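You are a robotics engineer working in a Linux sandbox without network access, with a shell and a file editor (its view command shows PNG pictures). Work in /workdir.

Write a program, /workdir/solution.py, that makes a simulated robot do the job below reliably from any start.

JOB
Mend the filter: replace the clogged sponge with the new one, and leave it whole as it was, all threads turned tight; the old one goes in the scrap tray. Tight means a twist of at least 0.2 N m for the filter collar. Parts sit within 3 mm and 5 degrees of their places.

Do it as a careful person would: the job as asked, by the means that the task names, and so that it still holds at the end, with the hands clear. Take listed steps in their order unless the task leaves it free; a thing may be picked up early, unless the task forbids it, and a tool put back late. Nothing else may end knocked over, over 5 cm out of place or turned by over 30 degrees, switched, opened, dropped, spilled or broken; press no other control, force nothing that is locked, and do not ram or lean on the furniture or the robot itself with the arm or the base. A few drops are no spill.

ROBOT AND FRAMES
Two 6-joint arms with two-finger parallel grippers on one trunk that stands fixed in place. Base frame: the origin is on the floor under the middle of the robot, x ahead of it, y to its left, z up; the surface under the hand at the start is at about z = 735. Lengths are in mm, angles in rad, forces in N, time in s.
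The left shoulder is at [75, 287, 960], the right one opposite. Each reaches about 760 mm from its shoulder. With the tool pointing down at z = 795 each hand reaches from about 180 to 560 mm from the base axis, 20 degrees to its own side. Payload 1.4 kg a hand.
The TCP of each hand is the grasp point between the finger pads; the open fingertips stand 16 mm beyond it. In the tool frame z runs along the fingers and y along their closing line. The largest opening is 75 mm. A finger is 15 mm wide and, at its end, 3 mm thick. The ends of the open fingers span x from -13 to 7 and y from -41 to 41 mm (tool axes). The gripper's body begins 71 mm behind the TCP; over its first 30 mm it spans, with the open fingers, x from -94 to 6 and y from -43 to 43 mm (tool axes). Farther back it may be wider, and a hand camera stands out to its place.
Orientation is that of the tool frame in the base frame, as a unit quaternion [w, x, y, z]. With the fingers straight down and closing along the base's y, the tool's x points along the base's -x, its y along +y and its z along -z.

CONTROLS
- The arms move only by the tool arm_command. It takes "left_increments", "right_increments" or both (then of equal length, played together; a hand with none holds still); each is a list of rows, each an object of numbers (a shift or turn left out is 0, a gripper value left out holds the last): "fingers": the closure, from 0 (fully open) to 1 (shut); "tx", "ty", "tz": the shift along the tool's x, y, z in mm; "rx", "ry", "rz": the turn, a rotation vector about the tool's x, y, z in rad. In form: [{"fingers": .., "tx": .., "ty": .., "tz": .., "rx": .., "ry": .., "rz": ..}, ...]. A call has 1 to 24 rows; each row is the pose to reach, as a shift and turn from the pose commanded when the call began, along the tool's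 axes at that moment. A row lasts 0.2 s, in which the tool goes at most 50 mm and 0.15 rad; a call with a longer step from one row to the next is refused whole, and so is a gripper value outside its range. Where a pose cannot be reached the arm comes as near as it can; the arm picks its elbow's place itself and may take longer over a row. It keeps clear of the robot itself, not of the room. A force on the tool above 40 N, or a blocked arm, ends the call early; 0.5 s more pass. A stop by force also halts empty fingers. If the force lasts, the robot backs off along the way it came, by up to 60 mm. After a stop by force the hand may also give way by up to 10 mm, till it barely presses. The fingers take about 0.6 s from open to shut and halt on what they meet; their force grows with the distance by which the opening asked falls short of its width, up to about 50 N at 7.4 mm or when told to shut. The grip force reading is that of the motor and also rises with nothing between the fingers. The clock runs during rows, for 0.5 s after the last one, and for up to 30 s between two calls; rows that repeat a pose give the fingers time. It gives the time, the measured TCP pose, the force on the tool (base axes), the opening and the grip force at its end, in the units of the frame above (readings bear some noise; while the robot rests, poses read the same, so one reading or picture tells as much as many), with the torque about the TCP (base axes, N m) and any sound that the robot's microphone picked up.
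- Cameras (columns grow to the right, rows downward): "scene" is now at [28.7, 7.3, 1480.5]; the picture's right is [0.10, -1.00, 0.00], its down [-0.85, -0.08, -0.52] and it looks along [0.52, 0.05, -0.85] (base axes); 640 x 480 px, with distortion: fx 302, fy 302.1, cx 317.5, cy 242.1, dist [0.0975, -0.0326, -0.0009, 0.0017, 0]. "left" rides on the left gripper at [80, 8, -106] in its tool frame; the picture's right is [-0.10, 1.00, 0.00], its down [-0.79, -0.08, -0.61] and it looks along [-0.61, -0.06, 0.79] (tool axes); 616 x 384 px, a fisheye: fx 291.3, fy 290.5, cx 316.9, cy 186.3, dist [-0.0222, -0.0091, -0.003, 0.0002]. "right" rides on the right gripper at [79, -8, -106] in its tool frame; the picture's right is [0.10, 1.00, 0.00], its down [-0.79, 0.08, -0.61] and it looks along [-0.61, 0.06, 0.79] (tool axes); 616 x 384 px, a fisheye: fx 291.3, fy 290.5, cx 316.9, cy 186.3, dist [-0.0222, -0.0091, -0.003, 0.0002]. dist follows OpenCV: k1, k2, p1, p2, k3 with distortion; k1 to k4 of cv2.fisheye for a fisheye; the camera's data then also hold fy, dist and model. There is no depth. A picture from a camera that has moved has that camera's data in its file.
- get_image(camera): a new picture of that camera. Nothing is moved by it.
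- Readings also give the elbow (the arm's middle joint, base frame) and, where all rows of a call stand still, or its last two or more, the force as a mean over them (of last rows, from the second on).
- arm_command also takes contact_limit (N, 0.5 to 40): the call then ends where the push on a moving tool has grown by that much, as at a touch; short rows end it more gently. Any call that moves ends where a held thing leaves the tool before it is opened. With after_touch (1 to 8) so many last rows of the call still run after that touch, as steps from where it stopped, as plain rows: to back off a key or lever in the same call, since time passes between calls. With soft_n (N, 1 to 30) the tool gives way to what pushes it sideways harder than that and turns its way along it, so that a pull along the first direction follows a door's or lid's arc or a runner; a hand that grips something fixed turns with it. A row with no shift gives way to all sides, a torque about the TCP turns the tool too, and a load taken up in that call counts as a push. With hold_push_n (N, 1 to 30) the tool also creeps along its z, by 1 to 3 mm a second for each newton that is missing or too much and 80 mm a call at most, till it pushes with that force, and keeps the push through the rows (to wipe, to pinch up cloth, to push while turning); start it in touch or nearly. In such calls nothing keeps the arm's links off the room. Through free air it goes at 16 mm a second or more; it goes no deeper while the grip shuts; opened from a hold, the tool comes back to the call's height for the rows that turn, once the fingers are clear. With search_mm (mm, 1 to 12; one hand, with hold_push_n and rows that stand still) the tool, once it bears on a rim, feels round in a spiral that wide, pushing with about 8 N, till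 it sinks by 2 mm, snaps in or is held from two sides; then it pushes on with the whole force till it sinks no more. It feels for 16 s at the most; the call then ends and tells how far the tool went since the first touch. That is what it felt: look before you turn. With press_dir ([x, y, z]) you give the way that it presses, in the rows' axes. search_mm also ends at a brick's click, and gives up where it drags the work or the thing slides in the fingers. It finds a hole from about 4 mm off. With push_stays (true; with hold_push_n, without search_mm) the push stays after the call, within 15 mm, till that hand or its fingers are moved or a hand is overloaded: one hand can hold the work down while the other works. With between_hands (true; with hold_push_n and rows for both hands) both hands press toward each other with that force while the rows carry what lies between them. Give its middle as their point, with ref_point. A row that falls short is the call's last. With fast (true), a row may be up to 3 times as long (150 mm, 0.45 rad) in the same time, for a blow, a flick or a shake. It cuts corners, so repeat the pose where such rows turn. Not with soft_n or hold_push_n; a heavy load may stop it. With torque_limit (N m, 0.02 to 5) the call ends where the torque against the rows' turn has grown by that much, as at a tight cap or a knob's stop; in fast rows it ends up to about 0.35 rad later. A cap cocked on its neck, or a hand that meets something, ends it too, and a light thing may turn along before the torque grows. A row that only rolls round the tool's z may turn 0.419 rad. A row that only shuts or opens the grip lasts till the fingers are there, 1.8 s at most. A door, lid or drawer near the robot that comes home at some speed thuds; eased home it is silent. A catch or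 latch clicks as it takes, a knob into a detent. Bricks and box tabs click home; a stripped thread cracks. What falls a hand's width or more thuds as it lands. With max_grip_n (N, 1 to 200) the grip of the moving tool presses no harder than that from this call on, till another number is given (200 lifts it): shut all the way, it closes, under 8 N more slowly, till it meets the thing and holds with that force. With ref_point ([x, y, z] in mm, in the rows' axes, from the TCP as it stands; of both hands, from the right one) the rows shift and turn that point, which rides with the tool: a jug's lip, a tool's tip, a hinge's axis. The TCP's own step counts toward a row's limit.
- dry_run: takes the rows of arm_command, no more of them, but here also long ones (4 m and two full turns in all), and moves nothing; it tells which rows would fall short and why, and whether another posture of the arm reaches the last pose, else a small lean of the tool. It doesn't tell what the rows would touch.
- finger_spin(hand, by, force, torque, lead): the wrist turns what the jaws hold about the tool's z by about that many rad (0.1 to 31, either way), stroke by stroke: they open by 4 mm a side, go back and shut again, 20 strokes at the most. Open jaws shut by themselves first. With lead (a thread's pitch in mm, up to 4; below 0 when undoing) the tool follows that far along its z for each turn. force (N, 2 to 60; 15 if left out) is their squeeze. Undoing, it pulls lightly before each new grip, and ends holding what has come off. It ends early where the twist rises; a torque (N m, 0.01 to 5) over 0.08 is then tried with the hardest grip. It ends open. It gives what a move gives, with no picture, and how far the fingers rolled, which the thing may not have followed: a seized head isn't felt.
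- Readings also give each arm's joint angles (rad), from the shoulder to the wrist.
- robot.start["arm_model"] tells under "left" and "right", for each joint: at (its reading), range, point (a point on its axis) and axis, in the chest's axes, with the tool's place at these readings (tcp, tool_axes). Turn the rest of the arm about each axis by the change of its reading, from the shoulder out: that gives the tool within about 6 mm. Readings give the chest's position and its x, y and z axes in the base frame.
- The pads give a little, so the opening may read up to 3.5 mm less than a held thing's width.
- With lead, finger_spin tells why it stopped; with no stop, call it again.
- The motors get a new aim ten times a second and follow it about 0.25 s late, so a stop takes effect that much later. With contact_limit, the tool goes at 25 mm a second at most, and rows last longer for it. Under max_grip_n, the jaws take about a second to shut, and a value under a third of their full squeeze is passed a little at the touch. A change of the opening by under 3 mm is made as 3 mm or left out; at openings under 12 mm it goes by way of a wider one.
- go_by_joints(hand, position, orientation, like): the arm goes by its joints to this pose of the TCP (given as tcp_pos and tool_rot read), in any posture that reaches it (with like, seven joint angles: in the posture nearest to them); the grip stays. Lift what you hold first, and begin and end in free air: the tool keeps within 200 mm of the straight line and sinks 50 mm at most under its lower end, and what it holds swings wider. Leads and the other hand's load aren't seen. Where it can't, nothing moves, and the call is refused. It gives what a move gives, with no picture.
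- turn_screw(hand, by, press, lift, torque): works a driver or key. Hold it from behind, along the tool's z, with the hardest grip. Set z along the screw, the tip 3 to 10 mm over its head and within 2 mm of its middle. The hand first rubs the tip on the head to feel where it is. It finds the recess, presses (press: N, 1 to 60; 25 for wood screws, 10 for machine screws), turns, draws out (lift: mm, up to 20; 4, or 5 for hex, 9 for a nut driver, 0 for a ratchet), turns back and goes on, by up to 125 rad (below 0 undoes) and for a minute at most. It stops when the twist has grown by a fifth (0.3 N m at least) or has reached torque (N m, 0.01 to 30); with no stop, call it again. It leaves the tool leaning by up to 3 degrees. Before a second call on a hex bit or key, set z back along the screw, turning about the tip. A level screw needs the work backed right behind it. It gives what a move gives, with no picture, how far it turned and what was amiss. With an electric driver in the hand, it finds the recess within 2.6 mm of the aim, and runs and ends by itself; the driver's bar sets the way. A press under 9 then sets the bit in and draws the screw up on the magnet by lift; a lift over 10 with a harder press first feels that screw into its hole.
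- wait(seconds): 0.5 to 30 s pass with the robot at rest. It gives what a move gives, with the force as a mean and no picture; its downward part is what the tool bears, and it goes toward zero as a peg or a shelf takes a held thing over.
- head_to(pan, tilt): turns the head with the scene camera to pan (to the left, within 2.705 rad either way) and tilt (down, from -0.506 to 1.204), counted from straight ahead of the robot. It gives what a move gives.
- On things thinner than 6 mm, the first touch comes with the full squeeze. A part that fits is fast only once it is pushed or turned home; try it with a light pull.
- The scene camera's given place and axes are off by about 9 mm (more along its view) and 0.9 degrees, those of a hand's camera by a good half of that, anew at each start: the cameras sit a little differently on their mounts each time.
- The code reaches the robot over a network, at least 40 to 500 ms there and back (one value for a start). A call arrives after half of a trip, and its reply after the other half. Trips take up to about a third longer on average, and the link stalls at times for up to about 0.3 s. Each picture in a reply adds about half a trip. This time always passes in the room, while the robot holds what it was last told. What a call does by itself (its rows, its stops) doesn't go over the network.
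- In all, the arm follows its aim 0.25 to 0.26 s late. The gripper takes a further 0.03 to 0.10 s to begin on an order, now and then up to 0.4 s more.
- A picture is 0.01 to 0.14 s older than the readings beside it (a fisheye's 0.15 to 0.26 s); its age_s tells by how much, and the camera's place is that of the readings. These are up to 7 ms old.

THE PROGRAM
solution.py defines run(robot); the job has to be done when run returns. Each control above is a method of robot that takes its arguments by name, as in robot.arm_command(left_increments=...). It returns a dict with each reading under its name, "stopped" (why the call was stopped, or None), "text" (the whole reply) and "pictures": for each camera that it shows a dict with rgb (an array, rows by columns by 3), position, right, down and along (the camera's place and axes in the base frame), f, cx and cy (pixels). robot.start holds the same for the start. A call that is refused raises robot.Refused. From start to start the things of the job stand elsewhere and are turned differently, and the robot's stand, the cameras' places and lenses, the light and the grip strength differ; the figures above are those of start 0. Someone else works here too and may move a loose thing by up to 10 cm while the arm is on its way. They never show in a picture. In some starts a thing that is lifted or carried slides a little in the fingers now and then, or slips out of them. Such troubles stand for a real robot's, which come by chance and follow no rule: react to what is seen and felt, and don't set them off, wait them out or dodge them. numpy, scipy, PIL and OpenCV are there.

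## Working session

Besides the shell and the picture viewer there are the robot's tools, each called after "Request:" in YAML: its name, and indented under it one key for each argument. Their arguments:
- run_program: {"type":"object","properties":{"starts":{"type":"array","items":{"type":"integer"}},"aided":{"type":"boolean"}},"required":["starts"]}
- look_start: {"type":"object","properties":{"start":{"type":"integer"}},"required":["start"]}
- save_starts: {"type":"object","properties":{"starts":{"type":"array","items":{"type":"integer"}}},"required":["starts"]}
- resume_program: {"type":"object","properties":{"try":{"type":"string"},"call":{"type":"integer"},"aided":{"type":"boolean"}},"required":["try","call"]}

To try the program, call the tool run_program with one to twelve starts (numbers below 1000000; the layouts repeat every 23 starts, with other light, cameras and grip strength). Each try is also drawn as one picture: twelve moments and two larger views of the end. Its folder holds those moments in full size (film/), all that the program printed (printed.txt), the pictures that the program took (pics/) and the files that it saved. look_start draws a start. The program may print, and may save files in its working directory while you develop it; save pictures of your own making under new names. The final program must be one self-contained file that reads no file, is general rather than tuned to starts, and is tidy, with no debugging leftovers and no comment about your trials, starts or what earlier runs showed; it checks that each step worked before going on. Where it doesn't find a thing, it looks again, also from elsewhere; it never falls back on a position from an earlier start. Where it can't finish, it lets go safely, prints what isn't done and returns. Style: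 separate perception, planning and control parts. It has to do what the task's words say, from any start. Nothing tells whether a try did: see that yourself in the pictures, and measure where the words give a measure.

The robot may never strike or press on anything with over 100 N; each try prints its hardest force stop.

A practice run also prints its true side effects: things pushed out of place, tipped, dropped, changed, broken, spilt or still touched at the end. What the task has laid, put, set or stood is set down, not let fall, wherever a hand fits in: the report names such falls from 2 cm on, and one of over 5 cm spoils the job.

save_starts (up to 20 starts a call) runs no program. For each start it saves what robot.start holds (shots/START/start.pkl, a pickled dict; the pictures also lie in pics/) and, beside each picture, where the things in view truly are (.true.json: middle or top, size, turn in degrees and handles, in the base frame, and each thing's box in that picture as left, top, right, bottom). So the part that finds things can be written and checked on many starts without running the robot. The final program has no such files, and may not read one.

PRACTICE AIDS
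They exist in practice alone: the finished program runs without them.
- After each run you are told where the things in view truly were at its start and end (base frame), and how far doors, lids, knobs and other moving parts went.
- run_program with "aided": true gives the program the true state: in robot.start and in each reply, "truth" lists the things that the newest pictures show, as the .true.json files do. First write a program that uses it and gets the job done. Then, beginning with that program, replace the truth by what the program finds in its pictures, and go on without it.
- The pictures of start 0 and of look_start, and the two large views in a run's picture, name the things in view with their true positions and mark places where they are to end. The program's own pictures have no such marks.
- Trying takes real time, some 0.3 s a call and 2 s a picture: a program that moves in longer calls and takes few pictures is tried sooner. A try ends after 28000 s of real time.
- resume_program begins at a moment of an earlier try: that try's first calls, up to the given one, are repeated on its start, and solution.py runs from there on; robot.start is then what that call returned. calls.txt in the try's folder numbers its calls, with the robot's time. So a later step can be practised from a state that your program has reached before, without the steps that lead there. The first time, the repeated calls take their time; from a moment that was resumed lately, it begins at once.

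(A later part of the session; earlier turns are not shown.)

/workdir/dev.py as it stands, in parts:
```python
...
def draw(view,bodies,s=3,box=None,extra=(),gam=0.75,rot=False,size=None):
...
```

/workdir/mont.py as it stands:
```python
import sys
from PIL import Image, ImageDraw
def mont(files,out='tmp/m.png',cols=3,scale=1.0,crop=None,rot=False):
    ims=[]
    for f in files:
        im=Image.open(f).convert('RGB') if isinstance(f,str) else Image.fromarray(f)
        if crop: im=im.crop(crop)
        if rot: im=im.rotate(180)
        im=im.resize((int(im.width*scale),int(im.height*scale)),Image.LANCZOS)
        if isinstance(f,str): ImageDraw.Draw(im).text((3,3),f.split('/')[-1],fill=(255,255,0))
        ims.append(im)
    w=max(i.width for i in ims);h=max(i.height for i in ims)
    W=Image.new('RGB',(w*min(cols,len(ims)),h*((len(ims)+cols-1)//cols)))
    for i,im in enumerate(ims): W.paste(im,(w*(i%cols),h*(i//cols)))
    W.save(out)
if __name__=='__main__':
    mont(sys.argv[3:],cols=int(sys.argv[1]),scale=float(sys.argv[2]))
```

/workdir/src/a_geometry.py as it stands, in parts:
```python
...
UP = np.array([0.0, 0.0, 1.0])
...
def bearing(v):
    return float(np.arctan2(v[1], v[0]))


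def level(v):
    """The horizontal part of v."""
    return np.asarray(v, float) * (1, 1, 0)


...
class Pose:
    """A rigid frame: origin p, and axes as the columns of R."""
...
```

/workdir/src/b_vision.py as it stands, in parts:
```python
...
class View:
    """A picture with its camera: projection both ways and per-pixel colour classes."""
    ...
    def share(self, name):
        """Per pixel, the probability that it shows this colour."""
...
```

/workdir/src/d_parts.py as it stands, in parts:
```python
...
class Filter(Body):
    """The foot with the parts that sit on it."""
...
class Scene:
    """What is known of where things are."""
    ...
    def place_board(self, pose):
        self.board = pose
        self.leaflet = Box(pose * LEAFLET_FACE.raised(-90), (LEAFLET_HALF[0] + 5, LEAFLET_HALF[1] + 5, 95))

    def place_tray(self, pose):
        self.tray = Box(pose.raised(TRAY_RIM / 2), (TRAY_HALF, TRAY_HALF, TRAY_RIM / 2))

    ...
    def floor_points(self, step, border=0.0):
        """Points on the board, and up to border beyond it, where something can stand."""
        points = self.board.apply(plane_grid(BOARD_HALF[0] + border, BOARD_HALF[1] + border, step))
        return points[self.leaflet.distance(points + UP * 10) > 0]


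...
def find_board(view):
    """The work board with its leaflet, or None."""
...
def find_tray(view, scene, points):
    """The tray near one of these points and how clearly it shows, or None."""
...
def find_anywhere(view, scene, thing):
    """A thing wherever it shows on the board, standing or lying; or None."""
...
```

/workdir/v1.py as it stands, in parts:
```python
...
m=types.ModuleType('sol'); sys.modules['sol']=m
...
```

```bash
cd /workdir && cat src/d_parts.py; cat mock.py
```

```text
# =============================================================================
# Perception: the things of the job
# =============================================================================

BOARD_Z = 744.0
BOARD_HALF = (310.0, 275.0)
LEAFLET_FACE = Pose((138, 0, 130), turn((0, -1.047, 0)))  # in the board's frame; its x runs up the page
LEAFLET_HALF = (150.0, 210.0)
TRAY_HALF, TRAY_RIM, TRAY_FLOOR = 60.0, 22.0, 4.0

# Shapes as stacks of (radius, bottom, top, colour), from each part's own underside.
FOOT = [(54.6, 0, 10.7, "dark"), (30.4, 10.7, 40, "dark")]
POST = [(12.0, 40, 106, "dark"), (7.5, 106, 122, "dark")]
OLD_SPONGE = [(29, 0, 50, "brown")]
NEW_SPONGE = [(29, 0, 50, "blue")]
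COLLAR = [(21.9, -0.7, 14.4, "green")]
TUBE = [(15.6, 0.5, 16.6, "pale"), (11.3, 16.6, 86, "pale")]
# The hard parts from close by, with their top face and its bore, which show in any light.
COLLAR_DETAIL = [(22.3, 0, 4.2, "green"), (19.9, 4.2, 16.6, "green"), (20.0, 16.6, 16.7, "face"),
                 (12.9, 16.7, 16.8, "bore")]
TUBE_DETAIL = [(15.3, 0, 16.1, "pale"), (11.0, 16.1, 84.8, "pale"), (11.1, 84.8, 84.9, "face"),
               (8.6, 84.9, 85.0, "bore")]
SPONGE_BORES = [(13.0, -0.1, 0, "bore"), (13.0, 50, 50.1, "bore")]
NECK_TOP, POST_TOP = (high for _, _, high, _ in POST)

# The plate that the arms are mounted on, which may overhang the board, and the mast of the head.
PLATE = Box(Pose((36, 0, 832)), (125, 437, 28))
TRUNK = (PLATE, Box(Pose((-10, 0, 1200)), (45, 45, 340)))

GOOD_MATCH, GOOD_FIT = 0.25, 0.42


class Part(Body):
    """A part of the filter. Its pose is None while it is not known where it is."""

    def __init__(self, name, shape, seat, grip_height, grip_width, detail=None, soft=False):
        super().__init__(shape, None)
        self.name, self.detail = name, detail
        self.seat = seat  # height of its underside in the finished filter
        self.grip_height, self.grip_width = grip_height, grip_width
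        self.clear_width = min(FULL_OPENING, grip_width + 30)
        self.soft = soft  # it is squashed to its grip width, not gripped hard

    @property
    def reversible(self):
        return len(self.shape) == 1

    def resting_poses(self, point):
        """The ways in which it can stand or lie on the board at a point."""
        ground = level(point) + UP * BOARD_Z
        slope = (self.shape[-1][0] - self.radius) / (self.height - self.shape[0][2] + 1.0)
        turns = np.arange(0, np.pi if self.reversible else 2 * np.pi, np.pi / 8)
        lying = [Pose.along(ground + UP * self.radius - heading(yaw) * self.height / 2, heading(yaw) + UP * slope)
                 for yaw in turns]
        return [Pose(ground)] + lying


class Filter(Body):
    """The foot with the parts that sit on it."""

    name, detail, soft, reversible = "filter", None, False, False

    def __init__(self, parts):
        super().__init__(FOOT, None)
        self.levels = {}
        for part in parts:
            self.add(part, part.seat)

    @property
    def handle(self):
        """The height and the width at which it can be gripped as a whole."""
        return max([(self.levels[part] + part.grip_height, part.grip_width) for part in self.levels if not part.soft],
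                   default=(113.0, 21.0))

    def add(self, part, height):
        self.levels[part] = height
        self._restack()

    def remove(self, part):
        if part in self.levels:
            part.pose = self.pose.raised(self.levels.pop(part))
            self._restack()

    def without(self, part):
        return Body(self._stack([other for other in self.levels if other is not part]), self.pose)

    def resting_poses(self, point):
        return [Pose(level(point) + UP * BOARD_Z)]

    def _stack(self, parts):
        shape = FOOT + [(radius, low + self.levels[part], high + self.levels[part], colour)
                        for part in parts for radius, low, high, colour in part.shape]
        covered = max(high for _, _, high, _ in shape)
        return shape + [(radius, max(low, covered), high, colour) for radius, low, high, colour in POST
                        if high > covered + 3]

    def _restack(self):
        self.shape = self._stack(self.levels)


class Scene:
    """What is known of where things are."""

    def __init__(self):
        self.old_sponge = Part("clogged sponge", OLD_SPONGE, 40.0, 36.0, 55.0, soft=True)
        self.new_sponge = Part("new sponge", NEW_SPONGE, 40.0, 36.0, 55.0, soft=True)
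        self.collar = Part("collar", COLLAR, 90.0, 19.0, 42.0, COLLAR_DETAIL)
        self.tube = Part("lift tube", TUBE, 108.0, 72.0, 20.0, TUBE_DETAIL)
        self.parts = (self.old_sponge, self.new_sponge, self.collar, self.tube)
        self.filter = Filter((self.old_sponge, self.collar, self.tube))
        self.board = self.leaflet = self.tray = None
        self.carried = set()

    def place_board(self, pose):
        self.board = pose
        self.leaflet = Box(pose * LEAFLET_FACE.raised(-90), (LEAFLET_HALF[0] + 5, LEAFLET_HALF[1] + 5, 95))

    def place_tray(self, pose):
        self.tray = Box(pose.raised(TRAY_RIM / 2), (TRAY_HALF, TRAY_HALF, TRAY_RIM / 2))

    def pose_of(self, part):
        return self.filter.pose.raised(self.filter.levels[part]) if part in self.filter.levels else part.pose

    def host_of(self, part):
        return self.filter if part in self.filter.levels else part

    def in_tray(self, part):
        if self.tray is None or part in self.filter.levels or part in self.carried or part.pose is None:
            return False
        x, y, z = self.tray.pose.local(part.middle)
        return max(abs(x), abs(y)) < TRAY_HALF - (6 if part.pose.axis[2] > 0.98 else 18) and z < 32

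    def solids(self, *but):
        """All that stands on the board or belongs to the trunk."""
        loose = [part for part in self.parts if part not in self.filter.levels and part not in self.carried]
        return [solid for solid in (self.filter, self.leaflet, self.tray, *loose, *TRUNK)
                if solid is not None and solid.pose is not None and solid not in but]

    def room(self, points, *but):
        """How much room there is round a tall thing that stands at each of these points."""
        return np.min([solid.distance(points + UP * height) for solid in self.solids(*but) for height in (5, 80, 140)],
                      axis=0)

    def over_board(self, points, border):
        return (np.abs(self.board.local(points)[:, :2]) < np.add(BOARD_HALF, border)).all(axis=1)

    def floor_points(self, step, border=0.0):
        """Points on the board, and up to border beyond it, where something can stand."""
        points = self.board.apply(plane_grid(BOARD_HALF[0] + border, BOARD_HALF[1] + border, step))
        return points[self.leaflet.distance(points + UP * 10) > 0]


def match_rectangles(view, rectangles, clear, places, yaws, step):
    """The pose on the board's plane at which rectangles best enclose what their images show, where all is clear.

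    Each rectangle is (frame, half sizes, image). Returns the pose and its contrast, from 0 to 1.
    """
    along = np.linspace(-0.85, 0.85, 8)
    sides = [(np.column_stack([0 * along + x + y * along, 0 * along + y + x * along, 0 * along]), np.array([x, y, 0]))
             for x, y in ((1, 0), (-1, 0), (0, 1), (0, -1))]
    size = max(max(half) for _, half, _ in rectangles)

    def contrast(places, yaw, band):
        total = 0.0
        for frame, half, image in rectangles:
            probes = [frame.apply(np.vstack([edge * (*half, 0) + sign * band * out for edge, out in sides]))
                      for sign in (-1, 1)]
            inner, outer = (view.project(ring @ turn(UP * yaw).T + places[:, None]) for ring in probes)
            shown = view.sample(clear, inner) * view.sample(clear, outer)
            change = view.sample(image, inner) - view.sample(image, outer)
            total += (shown * change).mean(axis=1) / np.maximum(shown.mean(axis=1), 0.7)
        return total / len(rectangles)

    while True:
        band = max(step, norm(places.mean(axis=0) - view.pose.p) / 100)
        scores = np.array([contrast(places, yaw, band) + contrast(places, yaw, 2 * band) for yaw in yaws]) / 2
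        row, column = np.unravel_index(scores.argmax(), scores.shape)
        if step < 3:
            return Pose.upright(places[column], yaws[row]), float(scores.max())
        step /= 2
        places, yaws = places[column] + plane_grid(3 * step, 3 * step, step), yaws[row] + np.arange(-3, 4) * step / size


def find_board(view):
    """The work board with its leaflet, or None."""
    paper = ((view.tone[..., 2] > -0.4) & (view.tone[..., 1] > -0.2) & (view.tone[..., 0] < 0.12)).astype(np.float32)
    rectangles = [(Pose(), BOARD_HALF, view.share("board")), (LEAFLET_FACE, LEAFLET_HALF, paper)]
    places = plane_grid(300, 560, 24) + (480, 0, BOARD_Z)
    pose, contrast = match_rectangles(view, rectangles, view.clear(), places, np.arange(-1.5, 1.51, 0.09), 24)
    return pose if contrast > 0.2 else None


def find_tray(view, scene, points):
    """The tray near one of these points and how clearly it shows, or None."""
    others = scene.solids(scene.tray, scene.old_sponge)
    for solid in others:
        points = points[solid.distance(points + UP * 5) > 0.7 * TRAY_HALF]
    points = points[view.open_to(points, [solid for solid in others if isinstance(solid, Box)])]
    if not len(points):
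        return None, 0.0
    metal = (1 - view.share("board")) * (1 - view.share("blue")) * (view.tone[..., 2] > -1.6)
    rectangle = (Pose(UP * TRAY_RIM), (TRAY_HALF - 2, TRAY_HALF - 2), metal.astype(np.float32))
    clear = view.clear() * cv2.erode(view.free_of(scene.solids(scene.tray, scene.leaflet)), np.ones((5, 5)))
    pose, contrast = match_rectangles(view, [rectangle], clear, points, np.arange(0, np.pi / 2, 0.2), 10)
    return (pose if contrast > 0.3 else None), contrast


def find_body(view, shape, poses, shifts, others, slack=12.0, lean=0.06, detail=None):
    """The shape as it shows near one of these poses, moved by one of the shifts; or None."""
    guesses = sorted((Body(shape, pose).seek(view, shifts, others) for pose in poses), key=lambda body: -body.match)
    found = []
    for body in [body for body in guesses[:4] if body.match > max(GOOD_MATCH, 0.7 * guesses[0].match)]:
        rough = body.pose
        body.fit(view, slack, lean, others).fit(view, 4.0, lean / 2, others)
        refined = [Body(detail, start).fit(view, 2.5, lean / 2, others).fit(view, 4.0, lean, others)
                   for start in ((rough, body.pose) if detail else ())]
        found += [(fitted.quality + body.match, fitted) for fitted in refined or [body]]
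    best = max(found, key=lambda option: option[0], default=(0, None))[1]
    return best if best and best.quality > GOOD_FIT else None


def find_anywhere(view, scene, thing):
    """A thing wherever it shows on the board, standing or lying; or None."""
    others = scene.solids(thing, *([] if thing is scene.tube else [scene.tray]))
    points = scene.floor_points(5.0, 50.0)
    points = points[view.shows(view.project(points))]
    if not len(points):
        return None
    centre = points[np.linalg.norm(points - np.median(points, axis=0), axis=1).argmin()]
    rough = Body(thing.shape, Pose(centre)).seek(view, points - centre, others)
    return find_body(view, thing.shape, thing.resting_poses(rough.pose.p), plane_grid(50, 50, 4.0), others, lean=0.1)


def find_held(view, part, pose, opening):
    """A part between the fingers, near the pose at which it was taken; or None."""
    shape = part.shape + SPONGE_BORES if part.soft else part.detail
    squash, play = (min(1.0, opening / (2 * part.radius)), 1.57) if part.soft else (1.0, 0.42)
    body = Body(shape, pose, squash).fit(view, 1.5, 0.03).fit(view, 1.5, 0.05)
    tool = view.gripper.pose
    slides = plane_grid(7, 22, 1.2) @ np.array([pose.R[:, 0], pose.axis, UP])
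    guesses = [Body(shape, pose.turned(turn(tool.R[:, 1] * pitch), tool.p), squash).snap(view, slides)
               for pitch in np.linspace(-play, play, 39 if part.soft else 15)]
    for guess in sorted(guesses, key=lambda guess: -guess.match)[:4]:
        if guess.fit(view, 1.5, 0.05).fit(view, 1.5, 0.05).quality > body.quality + 0.04:
            body = guess
    return body if body.quality > (0.58 if part.soft else 0.62) else None


def fills_fingers(view, part):
    """Whether a part's colour shows between the fingers."""
    probes = view.project(view.gripper.pose.apply([plane_grid(10, 10, 5.0) + UP * depth for depth in (0, 15, 30)]))
    return view.sample(view.share(part.shape[0][3]), probes).mean(axis=1).max() > 0.3


def find_level(view, scene, part, low, high):
    """The height between low and high at which a part shows on the filter's axis, or None."""
    foot = scene.filter.pose
    rough = Body(part.shape, foot).seek(view, np.arange(low, high + 0.1)[:, None] * foot.axis)
    body = max((Body(part.shape, rough.pose.raised(rise)).fit(view, 2.0, 0.01, [Body(FOOT + POST, foot)])
                for rise in (0, -5, 5)), key=lambda body: body.quality)
    place = foot.local(body.pose.p)
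    return float(place[2]) if rough.match > GOOD_MATCH and body.quality > GOOD_FIT and norm(place[:2]) < 5 else None
"""Offline logic test: ideal arms, perception replaced by truth."""
import glob,os,sys,pickle,json,time
s=int(sys.argv[1]); opts=sys.argv[2:]
os.environ['DBGFILE']=f'/workdir/tmp/mock{s}.txt'
for f in sorted(glob.glob('/workdir/src/[a-y]_*.py')): exec(compile(open(f).read(),f,'exec'))
st=pickle.load(open(f'/workdir/shots/{s}/start.pkl','rb')); T={}
for c in ['scene','left','right']:
    for t in json.load(open(f'/workdir/shots/{s}/pics/000_{c}.true.json'))['things']: T[t['name']]=t
t=T['airlift scrap']; Rb=turn(UP*np.radians(t['yaw']+90)); W=Scene()
W.place_board(Pose(np.r_[t['top'][:2],744]-Rb@(-50,180,0),Rb)); W.place_tray(W.board*Pose((-50,180,0)))
W.filter.pose=Pose(np.r_[T['filter foot']['centre'][:2],744])
W.new_sponge.pose=Pose(np.r_[T['new sponge']['centre'][:2] if 'new sponge' in T else (169,-448),744])
rng=np.random.default_rng(s+len(opts))
def twin(shape):
    if shape[0][3]=='dark': return W.filter
    return next(p for p in W.parts if p.shape[0][3]==shape[0][3])
def truepose(b): return b.pose if b is W.filter else W.pose_of(b)
class View:
    def __init__(self,p,pose=None,gripper=None,floor=None): self.pose=pose or Pose(p['position']); self.gripper=gripper
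def find_board(v): return W.board
def find_tray(v,sc,pts): return W.tray.pose.raised(-11),1.0
def calibrate_mount(n,s): return n,1.0
def seen(shape):
    b=Body(shape,truepose(twin(shape))); b.quality=b.match=0.8; b.seen_height=10; return b
def find_body(v,shape,poses,shifts,others,*a,**k):
    b=seen(shape); return b if norm(b.middle-poses[0].apply(UP*b.height/2))<np.abs(shifts).max()*1.3+8 else None
def find_anywhere(v,sc,thing): return None if twin(thing.shape) in W.filter.levels else seen(thing.shape)
def find_level(v,sc,part,lo,hi):
    h=W.filter.levels.get(twin(part.shape)); return h if h is not None and lo-2<h<hi+2 else None
def find_held(v,part,pose,w):
    if not any(h and h[0] is twin(part.shape) for h in R.held.values()): return None
    b=seen(part.shape)
    if np.dot(b.pose.axis,pose.axis)<0: b.pose=Pose.along(b.pose.apply(UP*b.height),-b.pose.axis)
    return b
def fills_fingers(v,part): return False
def _mfit(self,*a,**k):
    b=seen(self.shape); self.pose,self.quality=b.pose,0.8; return self
Body.fit=_mfit
DEAD_BAND=DEAD_BAND*0.05
PLAN=[0]; _st=Arm.straining
PUSH={}
def straining(self,f,q):
    if not PLAN[0]: PUSH[self.name]=f[2]
    return _st(self,f,q)*(1 if PLAN[0] else 0)
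Arm.straining=straining
_tug=Planner.tug
def tug(self,*a):
    PLAN[0]=1
    try: return _tug(self,*a)
    finally: PLAN[0]=0
Planner.tug=tug
class Robot:
    class Refused(Exception): pass
    def __init__(self):
        self.start=st; chest=Pose(st["chest position"], np.array(st["chest axes"]).T); self.t=0; self.tz=0; self.worst=(99,None); self.drops=[o[5:] for o in opts if o.startswith('drop:')]
        self.K={h:Kinematics(st['arm_model'][h],chest) for h in ('left','right')}; self.q={h:K.home.copy() for h,K in self.K.items()}
        self.w={h:75.0 for h in self.K}; self.held={h:None for h in self.K}; self.minq3=9; self.cmd={h:K.forward(self.q[h]) for h,K in self.K.items()}
    def reply(self,text='',stopped=None):
        o={'time':self.t,'text':text,'stopped':stopped,'pictures':{}}
        for h,K in self.K.items():
            t=K.forward(self.q[h]); x,y,z,w=Rotation.from_matrix(t.R).as_quat(); q=np.zeros(7); q[K.used]=self.q[h]
            o.update({h+'_tcp_pos':t.p,h+'_tool_rot':[w,x,y,z],h+'_joint angles':q,h+'_grip_width':self.w[h],h+'_wrist_force':[0,0,0],h+'_ft_torque':[0,0,self.tz],h+'_grasp_force':0})
        return o
    def get_image(self,camera): self.t+=0.3; return {**self.reply(),'pictures':{camera:st['pictures'][camera]}}
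    def wait(self,seconds): self.t+=seconds; return self.reply()
    def head_to(self,**k): return self.reply()
    def arm_command(self,**k):
        text=''; stopped=None; self.tz=0; both='left_increments' in k and 'right_increments' in k
        for h,K in self.K.items():
            rows=k.get(h+'_increments')
            if not rows: continue
            assert len(rows)<=24
            o=self.cmd[h]; last=o; lastp=K.forward(self.q[h]); o2='left' if h=='right' else 'right'
            for i,r in enumerate(rows):
                p=o*Pose([r['tx'],r['ty'],r['tz']],turn([r['rx'],r['ry'],r['rz']])); d,a=last.gap(p); assert d<=50 and a<=0.15,(d,a)
                last=self.cmd[h]=p
                held=self.held[h]
                if held and held[0] not in W.filter.levels and held[0] is not W.filter:
                    pp=p*held[1]; part=held[0]; on=norm(level(pp.p-W.filter.pose.p))<5
                    floor=744+((99 if part is W.collar else 112 if part is W.tube else 40) if on else 4 if W.tray.distance(pp.p[None]*(1,1,0)+UP*750)[0]<0 else 0)
                    if pp.axis[2]>0.9 and pp.p[2]<floor:
                        p=p.shifted(UP*(floor-pp.p[2]))
                        if on and part is W.collar: W.filter.add(part,floor-744)
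                q,miss=K.inverse(p,self.q[h]); q=np.clip(q,*K.limits.T); miss=K.forward(q).gap(p)[0]
                self.q[h]=q; self.minq3=min(self.minq3,q[2])
                if held and not both and (held[0] is W.filter or W.filter.levels.get(held[0],200)<{W.tube:109,W.collar:98}.get(held[0],0)):
                    fp=(p*held[1]).p-UP*W.filter.levels.get(held[0],0); W.filter.pose=Pose(level(fp)+UP*(fp[2] if fp[2]>750 else 744))
                if held and held[0] is not W.filter:
                    part=held[0]
                    if part is W.collar and part in W.filter.levels:
                        lv=W.filter.levels[part]; dy=rotvec(p.R@lastp.R.T)[2]
                        if lv>=99 and (p*held[1]).p[2]>744+103: W.filter.remove(part)
                        else: W.filter.add(part,float(np.clip(lv+dy*3/6.283,90,99)))
                        if lv<=90 and dy<-0.01: self.tz=0.4
                    elif part in W.filter.levels and part is not W.tube and (p*held[1]).p[2]>744+45: W.filter.remove(part)
                    if part not in W.filter.levels: part.pose=p*held[1]
                    if part not in W.filter.levels and self.drops and self.drops[0] in part.name and norm(level(part.pose.p-W.filter.pose.p))>100 and part.pose.p[2]>790:
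                        self.drops.pop(0); part.pose=part.resting_poses(part.pose.p)[rng.integers(1,9)]; self.held[h]=None; self.w[h]=0.; stopped='the held thing left the tool'; break
                lastp=p
                sp=K.spheres(q,self.w[h]); near=[b for b in [W.filter]+list(W.parts) if truepose(b) is not None and b.shape and Body(b.shape,truepose(b)).distance(p.p[None])[0]<14]
                for name,g in [(getattr(b,'name',type(b).__name__+str(b.half) if isinstance(b,Box) else ''),(b.distance(sp[:,:3])-sp[:,3]).min()) for b in W.solids(*near,*([held[0]] if held else []))]+[('arm',sphere_gaps(sp,self.K[o2].spheres(self.q[o2],self.w[o2])).min())]:
                    if g<self.worst[0] and self.t>1: self.worst=(round(g),name,h,len(LOG))
                self.own=min(getattr(self,'own',(99,)),(round(K.own_room(q,self.w[h])),len(LOG)))
                if miss>2: text+=f'approached as far as the arm can: row {i+1} (miss {miss:.0f} q {q})'; break
            self.t+=0.2*len(rows)/(2 if both else 1)+0.7
            f=rows[-1].get('fingers'); t=K.forward(self.q[h])
            if f is not None and not stopped:
                w=75*(1-f)
                if (w<1 or (k.get('max_grip_n',200)<20)) and not self.held[h]:
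                    for b in W.parts[::-1]:
                        pp=W.pose_of(b); l=pp.local(t.p)
                        if norm(l[:2])<9 and 0<l[2]<b.height+9 and self.w[h]>b.grip_width: w=b.grip_width; self.held[h]=(b,t.inverse()*pp); break
                    l=W.filter.pose.local(t.p)
                    if not self.held[h] and norm(l[:2])<9 and 100<l[2]<120: self.held[h]=(W.filter,t.inverse()*W.filter.pose); W.filter.grip_width=21.
                    if self.held[h]: w=self.held[h][0].grip_width
                elif self.held[h] and w<=self.w[h]: w=self.w[h]
                elif self.held[h] and w>self.w[h]:
                    b=self.held[h][0]; self.held[h]=None
                    if b not in W.filter.levels and b is not W.filter:
                        if norm(level(b.pose.p-W.filter.pose.p))<5: W.filter.add(b,b.seat)
                        elif b.pose.axis[2]>0.5: b.pose=Pose(level(b.pose.p)+UP*744)
                        elif b.pose.axis[2]<-0.5: b.pose=Pose(level(b.middle)+UP*744)
                self.w[h]=w
            if self.held[h] and self.held[h][0] is W.tube and (both if W.tube in W.filter.levels else PUSH.get(h,0)<-19):
                self.q[h]=K.inverse(t.shifted(UP*(45 if both else 852-W.tube.pose.p[2])),self.q[h])[0]; text+='heard: pop' if both else 'heard: snap'
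                if both: W.filter.remove(W.tube); W.tube.pose=K.forward(self.q[h])*self.held[h][1]
                else: W.filter.add(W.tube,108.); self.cmd[h]=self.cmd[h]
        PUSH.clear()
        if stopped: self.cmd={h:K.forward(self.q[h]) for h,K in self.K.items()}
        return self.reply(text,stopped)
exec(open('/workdir/harness.py').read()); SAVE[0]=False
os.chdir('/workdir/tmp'); t0=time.time(); R=Robot(); run(R)
txt=open(os.environ['DBGFILE']).read()
print(s,'sim %.0fs cpu %.0fs'%(R.t,time.time()-t0),'calls',len(LOG),'troubles',txt.count('recover()'),'worst',R.worst,'own',R.own,'q3 %.2f'%R.minq3,{p.name:h for p,h in W.filter.levels.items()},'tray',W.tray.pose.local(W.old_sponge.pose.p)[:2] if W.old_sponge.pose else None)
```

```bash
cd /workdir && P=runs/029_start163/pics; ./py mont.py 3 0.7 $P/049_right.png $P/053_right.png $P/060_right.png $P/063_right.png $P/364_right.png $P/369_left.png $P/372_left.png $P/374_left.png $P/379_left.png $P/383_left.png $P/387_left.png $P/393_left.png
```

```text
(no output)
```

View /workdir/tmp/m.png

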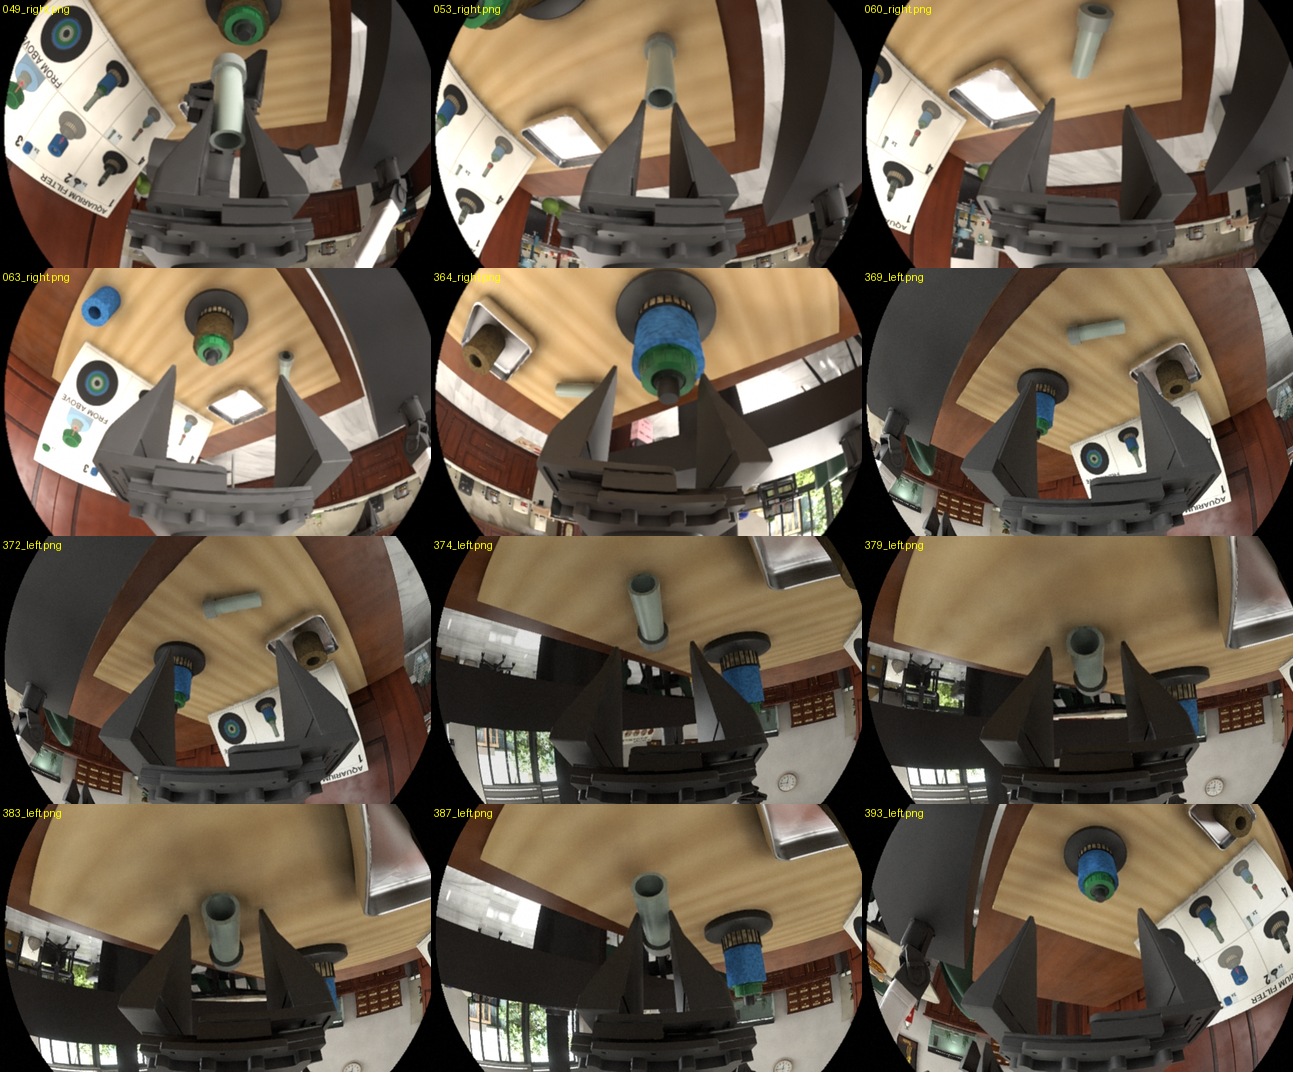

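```bash
cd /workdir && P=runs/029_start163/pics; cat $P/053_right.json; echo; for n in 049_right 053_right 060_right 374_left 379_left 383_left 387_left 393_left 397_left 399_left 404_left 408_left 412_right 417_right; do ./py -c "
import json,numpy as np
d=json.load(open('$P/$n.json')); print('$n',np.round(d['position'],0),np.round(d['along'],2),np.round(d['right'],2))"; done; ./py mont.py 3 0.7 $P/395_scene.png $P/397_left.png $P/399_left.png $P/404_left.png $P/408_left.png $P/412_right.png $P/417_right.png $P/420_right.png $P/430_right.png
```

```text
{"position": [232.5, -37.4, 936.6], "right": [-0.9081, 0.4187, 0.0018], "down": [0.2736, 0.59, 0.7596], "along": [0.317, 0.6902, -0.6504], "f": 291.3, "cx": 316.9, "cy": 186.3, "fy": 290.5, "dist": [-0.0222, -0.0091, -0.003, 0.0002], "model": "fisheye", "age_s": 0.223}
049_right [ 300. -172. 1044.] [ 0.35  0.73 -0.58] [-0.92  0.39 -0.05]
053_right [232. -37. 937.] [ 0.32  0.69 -0.65] [-0.91  0.42  0.  ]
060_right [249. -11. 929.] [ 0.37  0.78 -0.5 ] [-0.9   0.43 -0.  ]
374_left [402. 223. 847.] [-0.58 -0.77 -0.27] [ 0.79 -0.61  0.04]
379_left [395. 224. 800.] [-0.56 -0.78 -0.28] [ 0.8  -0.59  0.03]
383_left [391. 217. 810.] [-0.54 -0.76 -0.36] [ 0.81 -0.59  0.03]
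387_left [390. 218. 858.] [-0.54 -0.76 -0.36] [ 0.81 -0.59  0.02]
393_left [ 230.   68. 1064.] [ 0.41 -0.68 -0.61] [0.86 0.51 0.01]
397_left [ 317.  173. 1044.] [ 0.69 -0.4  -0.6 ] [0.51 0.86 0.01]
399_left [488. 191. 925.] [ 0.86 -0.27 -0.44] [0.31 0.95 0.02]
404_left [400. 188. 972.] [ 0.72 -0.29 -0.64] [0.38 0.93 0.01]
408_left [ 369.  132. 1029.] [ 0.67 -0.43 -0.61] [0.54 0.84 0.01]
412_right [ 387. -151.  976.] [ 0.7   0.35 -0.62] [-0.44  0.9   0.01]
417_right [ 394. -135.  986.] [ 0.69  0.37 -0.62] [-0.47  0.88 -0.  ]
```

View /workdir/tmp/m.png

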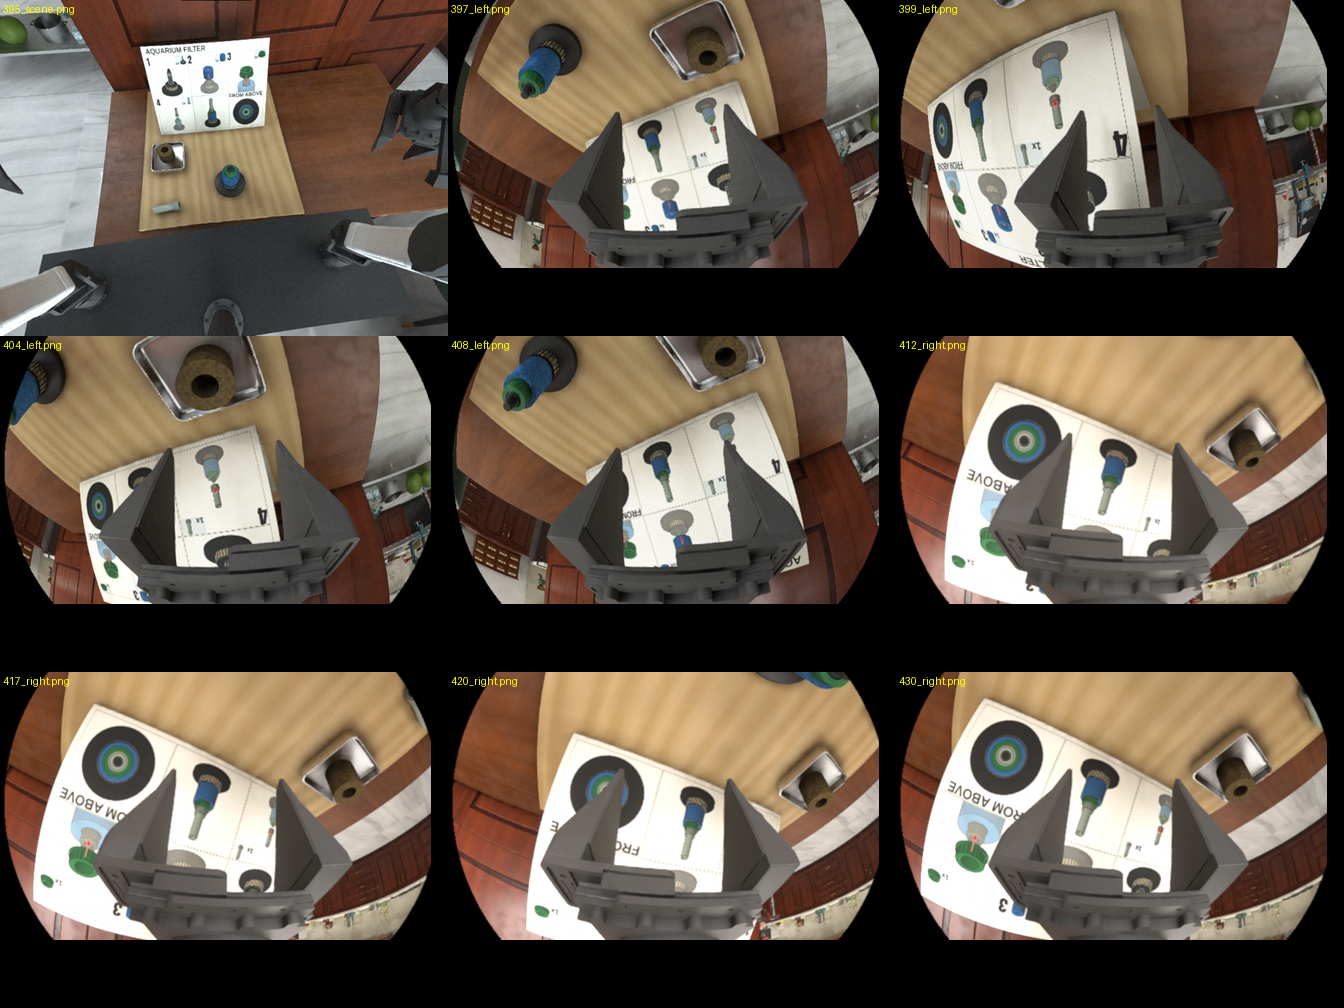

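```bash
cd /workdir && cat devlib.py | head -60; cat t_loose.py | head -60; cat harness.py
```

```text
import numpy as np, pickle
from scipy.spatial.transform import Rotation as Rot
np.set_printoptions(precision=2,suppress=True,linewidth=200)
def rv(v): return Rot.from_rotvec(v).as_matrix()
def logR(R): return Rot.from_matrix(R).as_rotvec()
def q2R(q): return Rot.from_quat([q[1],q[2],q[3],q[0]]).as_matrix()
def down(yaw,tilt=0,tdir=None):
    R=rv([0,0,yaw])@np.diag([-1.,1,-1])
    if tdir is None: tdir=yaw
    return rv(np.array([np.sin(tdir),-np.cos(tdir),0])*tilt)@R
class Log:
    def __init__(s,robot):
        s.r=robot; s.last=dict(robot.start); s.log=[('start',{},robot.start)]; s.n=0
    def call(s,name,**k):
        o=getattr(s.r,name)(**k); s.n+=1
        s.log.append((name,k,o)); s.last.update(o)
        return o
    def dump(s): pickle.dump(s.log,open('log.pkl','wb'))
    def truth(s,names=None):
        T=s.last.get('truth')
        return T
class Arm:
    def __init__(s,L,h):
        s.L=L;s.h=h; s.sync()
    def meas(s): return np.array(s.L.last[s.h+'_tcp_pos']),q2R(s.L.last[s.h+'_tool_rot'])
    def sync(s): s.p,s.R=s.meas()
    def rep(s,tag=''):
        p,R=s.meas(); l=s.L.last
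        print(f"[{s.L.n}] t={l['time']:.1f} {tag} {s.h} p={p} err={p-s.p} rerr={np.degrees(logR(R@s.R.T))} F={l[s.h+'_wrist_force']} T={l[s.h+'_ft_torque']} w={l[s.h+'_grip_width']} gf={l[s.h+'_grasp_force']} stop={l.get('stopped')}")
    def go(s,p=None,R=None,step=25,rstep=0.12,hold=0,fingers=None,tag='',**k):
        p=s.p if p is None else np.array(p,float); R=s.R if R is None else R
        d=s.R.T@(p-s.p); w=logR(s.R.T@R)
        n=max(1,int(np.ceil(max(np.linalg.norm(d)/step,np.linalg.norm(w)/rstep))))
        if n+hold>24:
            f=(24-hold)/n*0.999
            s.go(s.p+f*(p-s.p),s.R@rv(w*f),step,rstep,0,fingers,tag,**k)
            return s.go(p,R,step,rstep,hold,fingers,tag,**k)
        rows=[]
        for i in list(range(1,n+1))+[n]*hold:
            f=i/n
            r=dict(zip(('tx','ty','tz','rx','ry','rz'),map(float,np.r_[d*f,w*f])))
            if fingers is not None: r['fingers']=fingers
            rows.append(r)
        o=s.L.call('arm_command',**{s.h+'_increments':rows},**k)
        s.p,s.R=p,R
        s.rep(tag)
        if o['stopped']: print(o['text']); s.sync()
        return o
from v1 import *
name=sys.argv[1]; sh,det={'c':(COLLAR,COLLAR_DETAIL),'t':(TUBE,TUBE_DETAIL)}[name]; rows=[]; bad=[]
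for f in sorted(glob.glob('runs/02[01]*/vis.pkl')+glob.glob('runs/019*/vis.pkl')):
    run=f.split('/')[1]; L,V=loadvis(run)
    for v in V:
        if v['name']!='find_body' or v['tool'] is None: continue
        a,k=pickle.loads(v['args'])
        if a[0][0][3]!=sh[0][3] or len(a[1])>1 or not a[1][0].standing: continue
        view=mkview(run,L,v); r=[norm(view.pose.p-a[1][0].p)]
        for d in (None,det):
            b=find_body(view,*a,**k,detail=d)
            r+=[b.quality,b.pose.p[2]-744,np.degrees(angle_between(UP,b.pose.axis))] if b else [0,np.nan,np.nan]
        rows.append(r)
        if b is None or abs(r[5])>4 or r[6]>4: bad.append(draw(view,[b or Body(det,a[1][0])],size=230)); print(run,v['i'],np.array(r))
A=np.array(rows)
for lo,hi in ((0,190),(190,280),(280,999)):
    m=(A[:,0]>lo)&(A[:,0]<hi); print(lo,m.sum(),'mean',np.nanmean(A[m],0),'sd',np.nanstd(A[m],0)[[2,5]],'minq',A[m][:,[1,4]].min(0))
if bad: mont(bad[:18],out=f'tmp/{name}.png',cols=6)
# ---- dev harness ----
import pickle,sys,time,traceback,os,types,base64,zlib,copy
np.set_printoptions(precision=1,suppress=True,linewidth=220)
_m=types.ModuleType('sol'); sys.modules['sol']=_m
for _k,_v in list(globals().items()):
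    if isinstance(_v,type) and _v.__module__==Pose.__module__ and _v is not Pose: _v.__module__='sol'; setattr(_m,_k,_v)
Pose.__module__='sol'; _m.Pose=Pose
DBG=open(os.environ.get('DBGFILE','dbg.txt'),'w'); LOG=[]; DEPTH=[0]; JOB=[None]; SAVE=[True]; VIS=[]; RESUME=[None]; SNAPS={}; LAST={}
def now(): return JOB[0].link.readings['time'] if JOB[0] else 0
def say(*a): print(f'[{len(LOG)-1} {now():.0f}s]'+' '*DEPTH[0],*a,file=DBG,flush=True)
_call=Link.call
def call(self,control,**k):
    o=_call(self,control,**k)
    for c,p in o.get('pictures',{}).items():
        if SAVE[0] and control=='get_image':
            cv2.imwrite(f'im_{len(LOG):03d}.jpg',np.asarray(p['rgb'])[...,::-1],[cv2.IMWRITE_JPEG_QUALITY,95,cv2.IMWRITE_JPEG_SAMPLING_FACTOR,cv2.IMWRITE_JPEG_SAMPLING_FACTOR_444])
            LAST['pic']=len(LOG)
    LOG.append((control,k,{**o,'pictures':{c:{a:b for a,b in p.items() if a!='rgb'} for c,p in o.get('pictures',{}).items()}}))
    extra=[l for l in o['text'].split('\n') if l and not l.startswith(('left_','right_','time','chest','head pan','taken','left joints','right joints','stops so'))]
    if extra: say('TEXT',extra)
    return o
Link.call=call
def tr(names=('filter foot','lift tube','filter collar','clogged sponge','new sponge')):
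    return ' '.join(f"{t['name'].split()[t['name'][0] in 'fls']}{[int(x) for x in t['centre']]}y{t['yaw']:.0f}t{t['tilt']}".replace(' ','') for t in JOB[0].link.readings.get('truth',[]) if t['name'] in names)
TN={'filter':'filter foot','lift tube':'lift tube','collar':'filter collar','clogged sponge':'clogged sponge','new sponge':'new sponge'}
def fmt(x):
    if isinstance(x,Pose): return f'{x.p}/{np.degrees(x.axis[:2])}'
    if isinstance(x,(Arm,Part,Filter)): return x.name
    if isinstance(x,Body): return f'Body({fmt(x.pose)} m{x.match:.2f} q{x.quality:.2f})'
    if isinstance(x,float): return f'{x:.2f}'
    if isinstance(x,(tuple,)): return '('+', '.join(map(fmt,x))+')'
    if isinstance(x,(View,Box,Scene,list)) or callable(x): return type(x).__name__
    return str(x)
def state(a):
    r=a.link.readings
    return f"{a.name[0]} {a.tool.p} F{np.array(r[a.name+'_wrist_force'])} T{(100*a.torque).round().astype(int)} w{a.opening} g{r[a.name+'_grasp_force']}"
def traced(cls,name,before=True,after=None):
    if not hasattr(cls,name): return
    f=getattr(cls,name)
    def g(self,*a,**k):
        head=name+'('+', '.join(map(fmt,a))+')'
        if before: say(head); DEPTH[0]+=1
        try: out=f(self,*a,**k)
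        except Trouble as e:
            if not getattr(e,'said',0): say('TROUBLE in',name,':',e); e.said=1
            raise
        finally:
            if before: DEPTH[0]-=1
        if after: say('=',name if before else head,after(self,out,*a,**k))
        return out
    g.__name__=name
    setattr(cls,name,g)
def recorded(name,after=None):
    f=globals()[name]
    def g(view,*a,**k):
        if SAVE[0]: args=pickle.dumps((a,k))
        LAST['fit']=None; out=f(view,*a,**k)
        if SAVE[0]: VIS.append(dict(i=LAST['pic'],name=name,pose=view.pose,tool=view.gripper and view.gripper.pose,args=args,out=pickle.dumps(out),last=pickle.dumps(LAST['fit']),truth=JOB[0].link.readings.get('truth')))
        if after: after(out,view,*a,**k)
        return out
    globals()[name]=g
_fit=Body.fit
def fit(self,*a,**k):
    _fit(self,*a,**k); LAST['fit']=self; return self
Body.fit=fit
recorded('find_body',lambda b,*a,**k:LAST.update(body=b or LAST['fit']))
def _lv(h,view,scene,part,*a):
    b=LAST['fit']; say('level',part.name,fmt(h),b and f'm{b.match:.2f} q{b.quality:.2f} {scene.filter.pose.local(b.pose.p)}',tr((TN[part.name],'filter foot')))
recorded('find_level',_lv)
recorded('find_tray',lambda o,*a:say('tray',fmt(o[0]),'%.2f'%o[1],tr(('scrap tray',))))
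def _hd(b,view,part,pose,opening):
    f=JOB[0].scene.filter.pose; T={t['name']:np.array(t['centre']) for t in JOB[0].link.readings.get('truth',[]) if 'centre' in t}
    rel=f'rel{pose.apply(UP*part.height/2)-f.p} true{T[TN[part.name]]-T["filter foot"]+(0,0,61)}' if TN[part.name] in T and 'filter foot' in T else ''
    say('held',part.name,'w',opening,b and f'q{b.quality:.2f} {fmt(pose.inverse()*b.pose)}',rel,tr((TN[part.name],)))
recorded('find_held',_hd)
def after_sight(self,out,arm,thing,*a,**k):
    return f"{'ok' if out else 'MISSED'} {fmt(LAST['body'])} -> {thing.pose.p} sh{arm.shift[:2]} {tr((TN[thing.name],))}"
for n in 'find_filter remove_tube remove_collar scrap_old_sponge fit_new_sponge fit_collar fit_tube check_work withdraw recover retrieve search inspect inspect_tray rearrange take park pull_tube screw_down free_hands'.split(): traced(Job,n)
traced(Job,'sight',False,after_sight)
traced(Job,'spot',False,lambda s,o,v,t:f'{o} {fmt(LAST.get("body"))} -> {fmt(t.pose)}')
for n in 'press_foot set_down thread_on lifts_foot'.split(): traced(Job,n,True,lambda s,o,a,*r,**k:f'{fmt(o) if isinstance(o,(float,bool)) else ""} {state(a)} {tr()}')
traced(Job,'load_height',False,lambda s,o,a:'%.1f '%o+state(a)+' '+tr(('filter foot',TN[a.load.name])))
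traced(Job,'clasp',False,lambda s,o,a,*r,**k:state(a))
traced(Arm,'bear',False,lambda s,o,*r,**k:state(s)+' '+tr(('filter foot','filter collar','lift tube')))
traced(Arm,'settle',False,lambda s,o,p,*r,**k:'err %s %.3f'%(s.tool.p-p.p,s.tool.gap(p)[1]))
for n in ('tug','strokes','transfer','rearrangement','removal'): traced(Planner,n,False,lambda s,o,*r,**k:fmt(o))
_play=Link.play
def play(self,plans,*a,**k):
    _play(self,plans,*a,**k)
    if len(plans)>1: say('two',*[state(arm) for arm in plans],tr(('filter foot','lift tube')))
Link.play=play
_attempt=Job.attempt
def attempt(self,step):
    if RESUME[0]:
        if step.__name__!=RESUME[0]: return None
        RESUME[0]=None
    if SAVE[0]:
        link=self.link; keep=link.robot,link.readings,[a.finger_shots for a in self.arms]
        link.robot=None; link.readings={k:v for k,v in link.readings.items() if k!='pictures'}
        for a in self.arms: a.finger_shots=[None]*3
        SNAPS[step.__name__]=(len(LOG)-1,pickle.dumps(self)); link.robot,link.readings=keep[:2]
        for a,f in zip(self.arms,keep[2]): a.finger_shots=f
    return _attempt(self,step)
Job.attempt=attempt
SNAP=None
def run(robot):
    LOG.append(('start',{},robot.start))
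    try:
        if SNAP:
            RESUME[0],n,blob=SNAP; JOB[0]=pickle.loads(zlib.decompress(base64.b64decode(blob))); JOB[0].link.robot=robot; LOG.extend([LOG[0]]*n)
        else: JOB[0]=Job(Link(robot))
        JOB[0].run()
        if 'truth' in robot.start: JOB[0].link.picture('scene'); say('END',tr())
    except BaseException:
        say(traceback.format_exc()); raise
    finally:
        if SAVE[0]: pickle.dump(LOG,open('log.pkl','wb')); pickle.dump(VIS,open('vis.pkl','wb')); pickle.dump(SNAPS,open('snaps.pkl','wb'))
_route=Planner.route
def route(self,arm,goal,opening):
    o=_route(self,arm,goal,opening)
    if o[0]>2: say('route',arm.name,'short %.1f'%o[0],'rest' if goal is REST else '')
    return o
Planner.route=route
```

```bash
cd /workdir && cat v1.py; cat > t_ghost.py <<'E'
from v1 import *
import json
from PIL import Image
def pic(path):
    d=json.load(open(path+'.json')); d['rgb']=np.array(Image.open(path+'.png').convert('RGB')); return d
P='runs/029_start163/pics/'
sc=Scene(); sc.place_board(find_board(View(pic(P+'006_scene'))))
print(sc.board.p, bearing(sc.board.R[:,0]))
v=View(pic(P+'007_scene'),floor=sc.floor_points(10.))
b=find_anywhere(v,sc,sc.filter); sc.filter.pose=Pose(level(b.pose.p)+UP*744); print(b.pose.p)
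sc.place_tray(find_tray(v,sc,sc.floor_points(10.))[0])
sc.filter=Filter((sc.new_sponge,sc.collar)); sc.filter.pose=Pose(level(b.pose.p)+UP*744)
sc.old_sponge.pose=Pose(level(sc.tray.pose.p)+UP*748)
v=View(pic(P+'395_scene'),floor=sc.floor_points(10.))
b=find_anywhere(v,sc,sc.tube); print(b.pose.p,b.pose.axis,b.match,b.quality)
im=draw(v,[b],size=230)
Image.fromarray(np.hstack([cv2.resize(im,(480,480)),np.dstack([v.share('pale')*255]*3).astype(np.uint8)])).save('tmp/m.png')
E
./py t_ghost.py
```

```text
import sys,types
from dev import *
m=types.ModuleType('sol'); sys.modules['sol']=m
for k,v in list(globals().items()):
    if isinstance(v,type): setattr(m,k,v)
def loadvis(run):
    L=loadlog('runs/'+run); V=pickle.load(open(f'runs/{run}/vis.pkl','rb'))
    return L,V
import functools
@functools.lru_cache(None)
def floor_of(run):
    L=loadlog('runs/'+run); V=pickle.load(open(f'runs/{run}/vis.pkl','rb'))
    for v in V:
        if v['name']=='find_tray': return pickle.loads(v['args'])[0][0].floor_points(10.0)
def mkview(run,L,v):
    n,k,o=L[v['i']]; c=k['camera']; p=dict(o['pictures'][c]); p['rgb']=np.array(Image.open(f'runs/{run}/im_{v["i"]:03d}.jpg'))
    last={}
    for j in range(v['i']+1): last.update(L[j][2])
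    return View(p,v['pose'],Gripper(v['tool'],last[c+'_grip_width']) if v['tool'] is not None else None,floor_of(run))
if __name__=='__main__':
    out=[]
    for spec in sys.argv[1:]:
        run,idx=spec.split(':'); idx=list(map(int,idx.split(',')))
        L,V=loadvis(run)
        for v in V:
            if v['name']=='find_held' and v['i'] in idx:
                view=mkview(run,L,v); (part,pose,op),_=pickle.loads(v['args']); b=pickle.loads(v['out']) or pickle.loads(v['last'])
                a=Body(part.shape,pose); a.scale=b.scale
                pa=view.project(a.pose.apply(a.outline(view)[0]))
                out.append(draw(view,[b],extra=[pa],size=460))
    mont(out,cols=3)
[507. -54. 744.] -0.03580645161290195
[326.32 -85.37 747.44]Traceback (most recent call last):
  File "/workdir/t_ghost.py", line 15, in <module>
    b=find_anywhere(v,sc,sc.tube); print(b.pose.p,b.pose.axis,b.match,b.quality)
                                         ^^^^^^
AttributeError: 'NoneType' object has no attribute 'pose'
```

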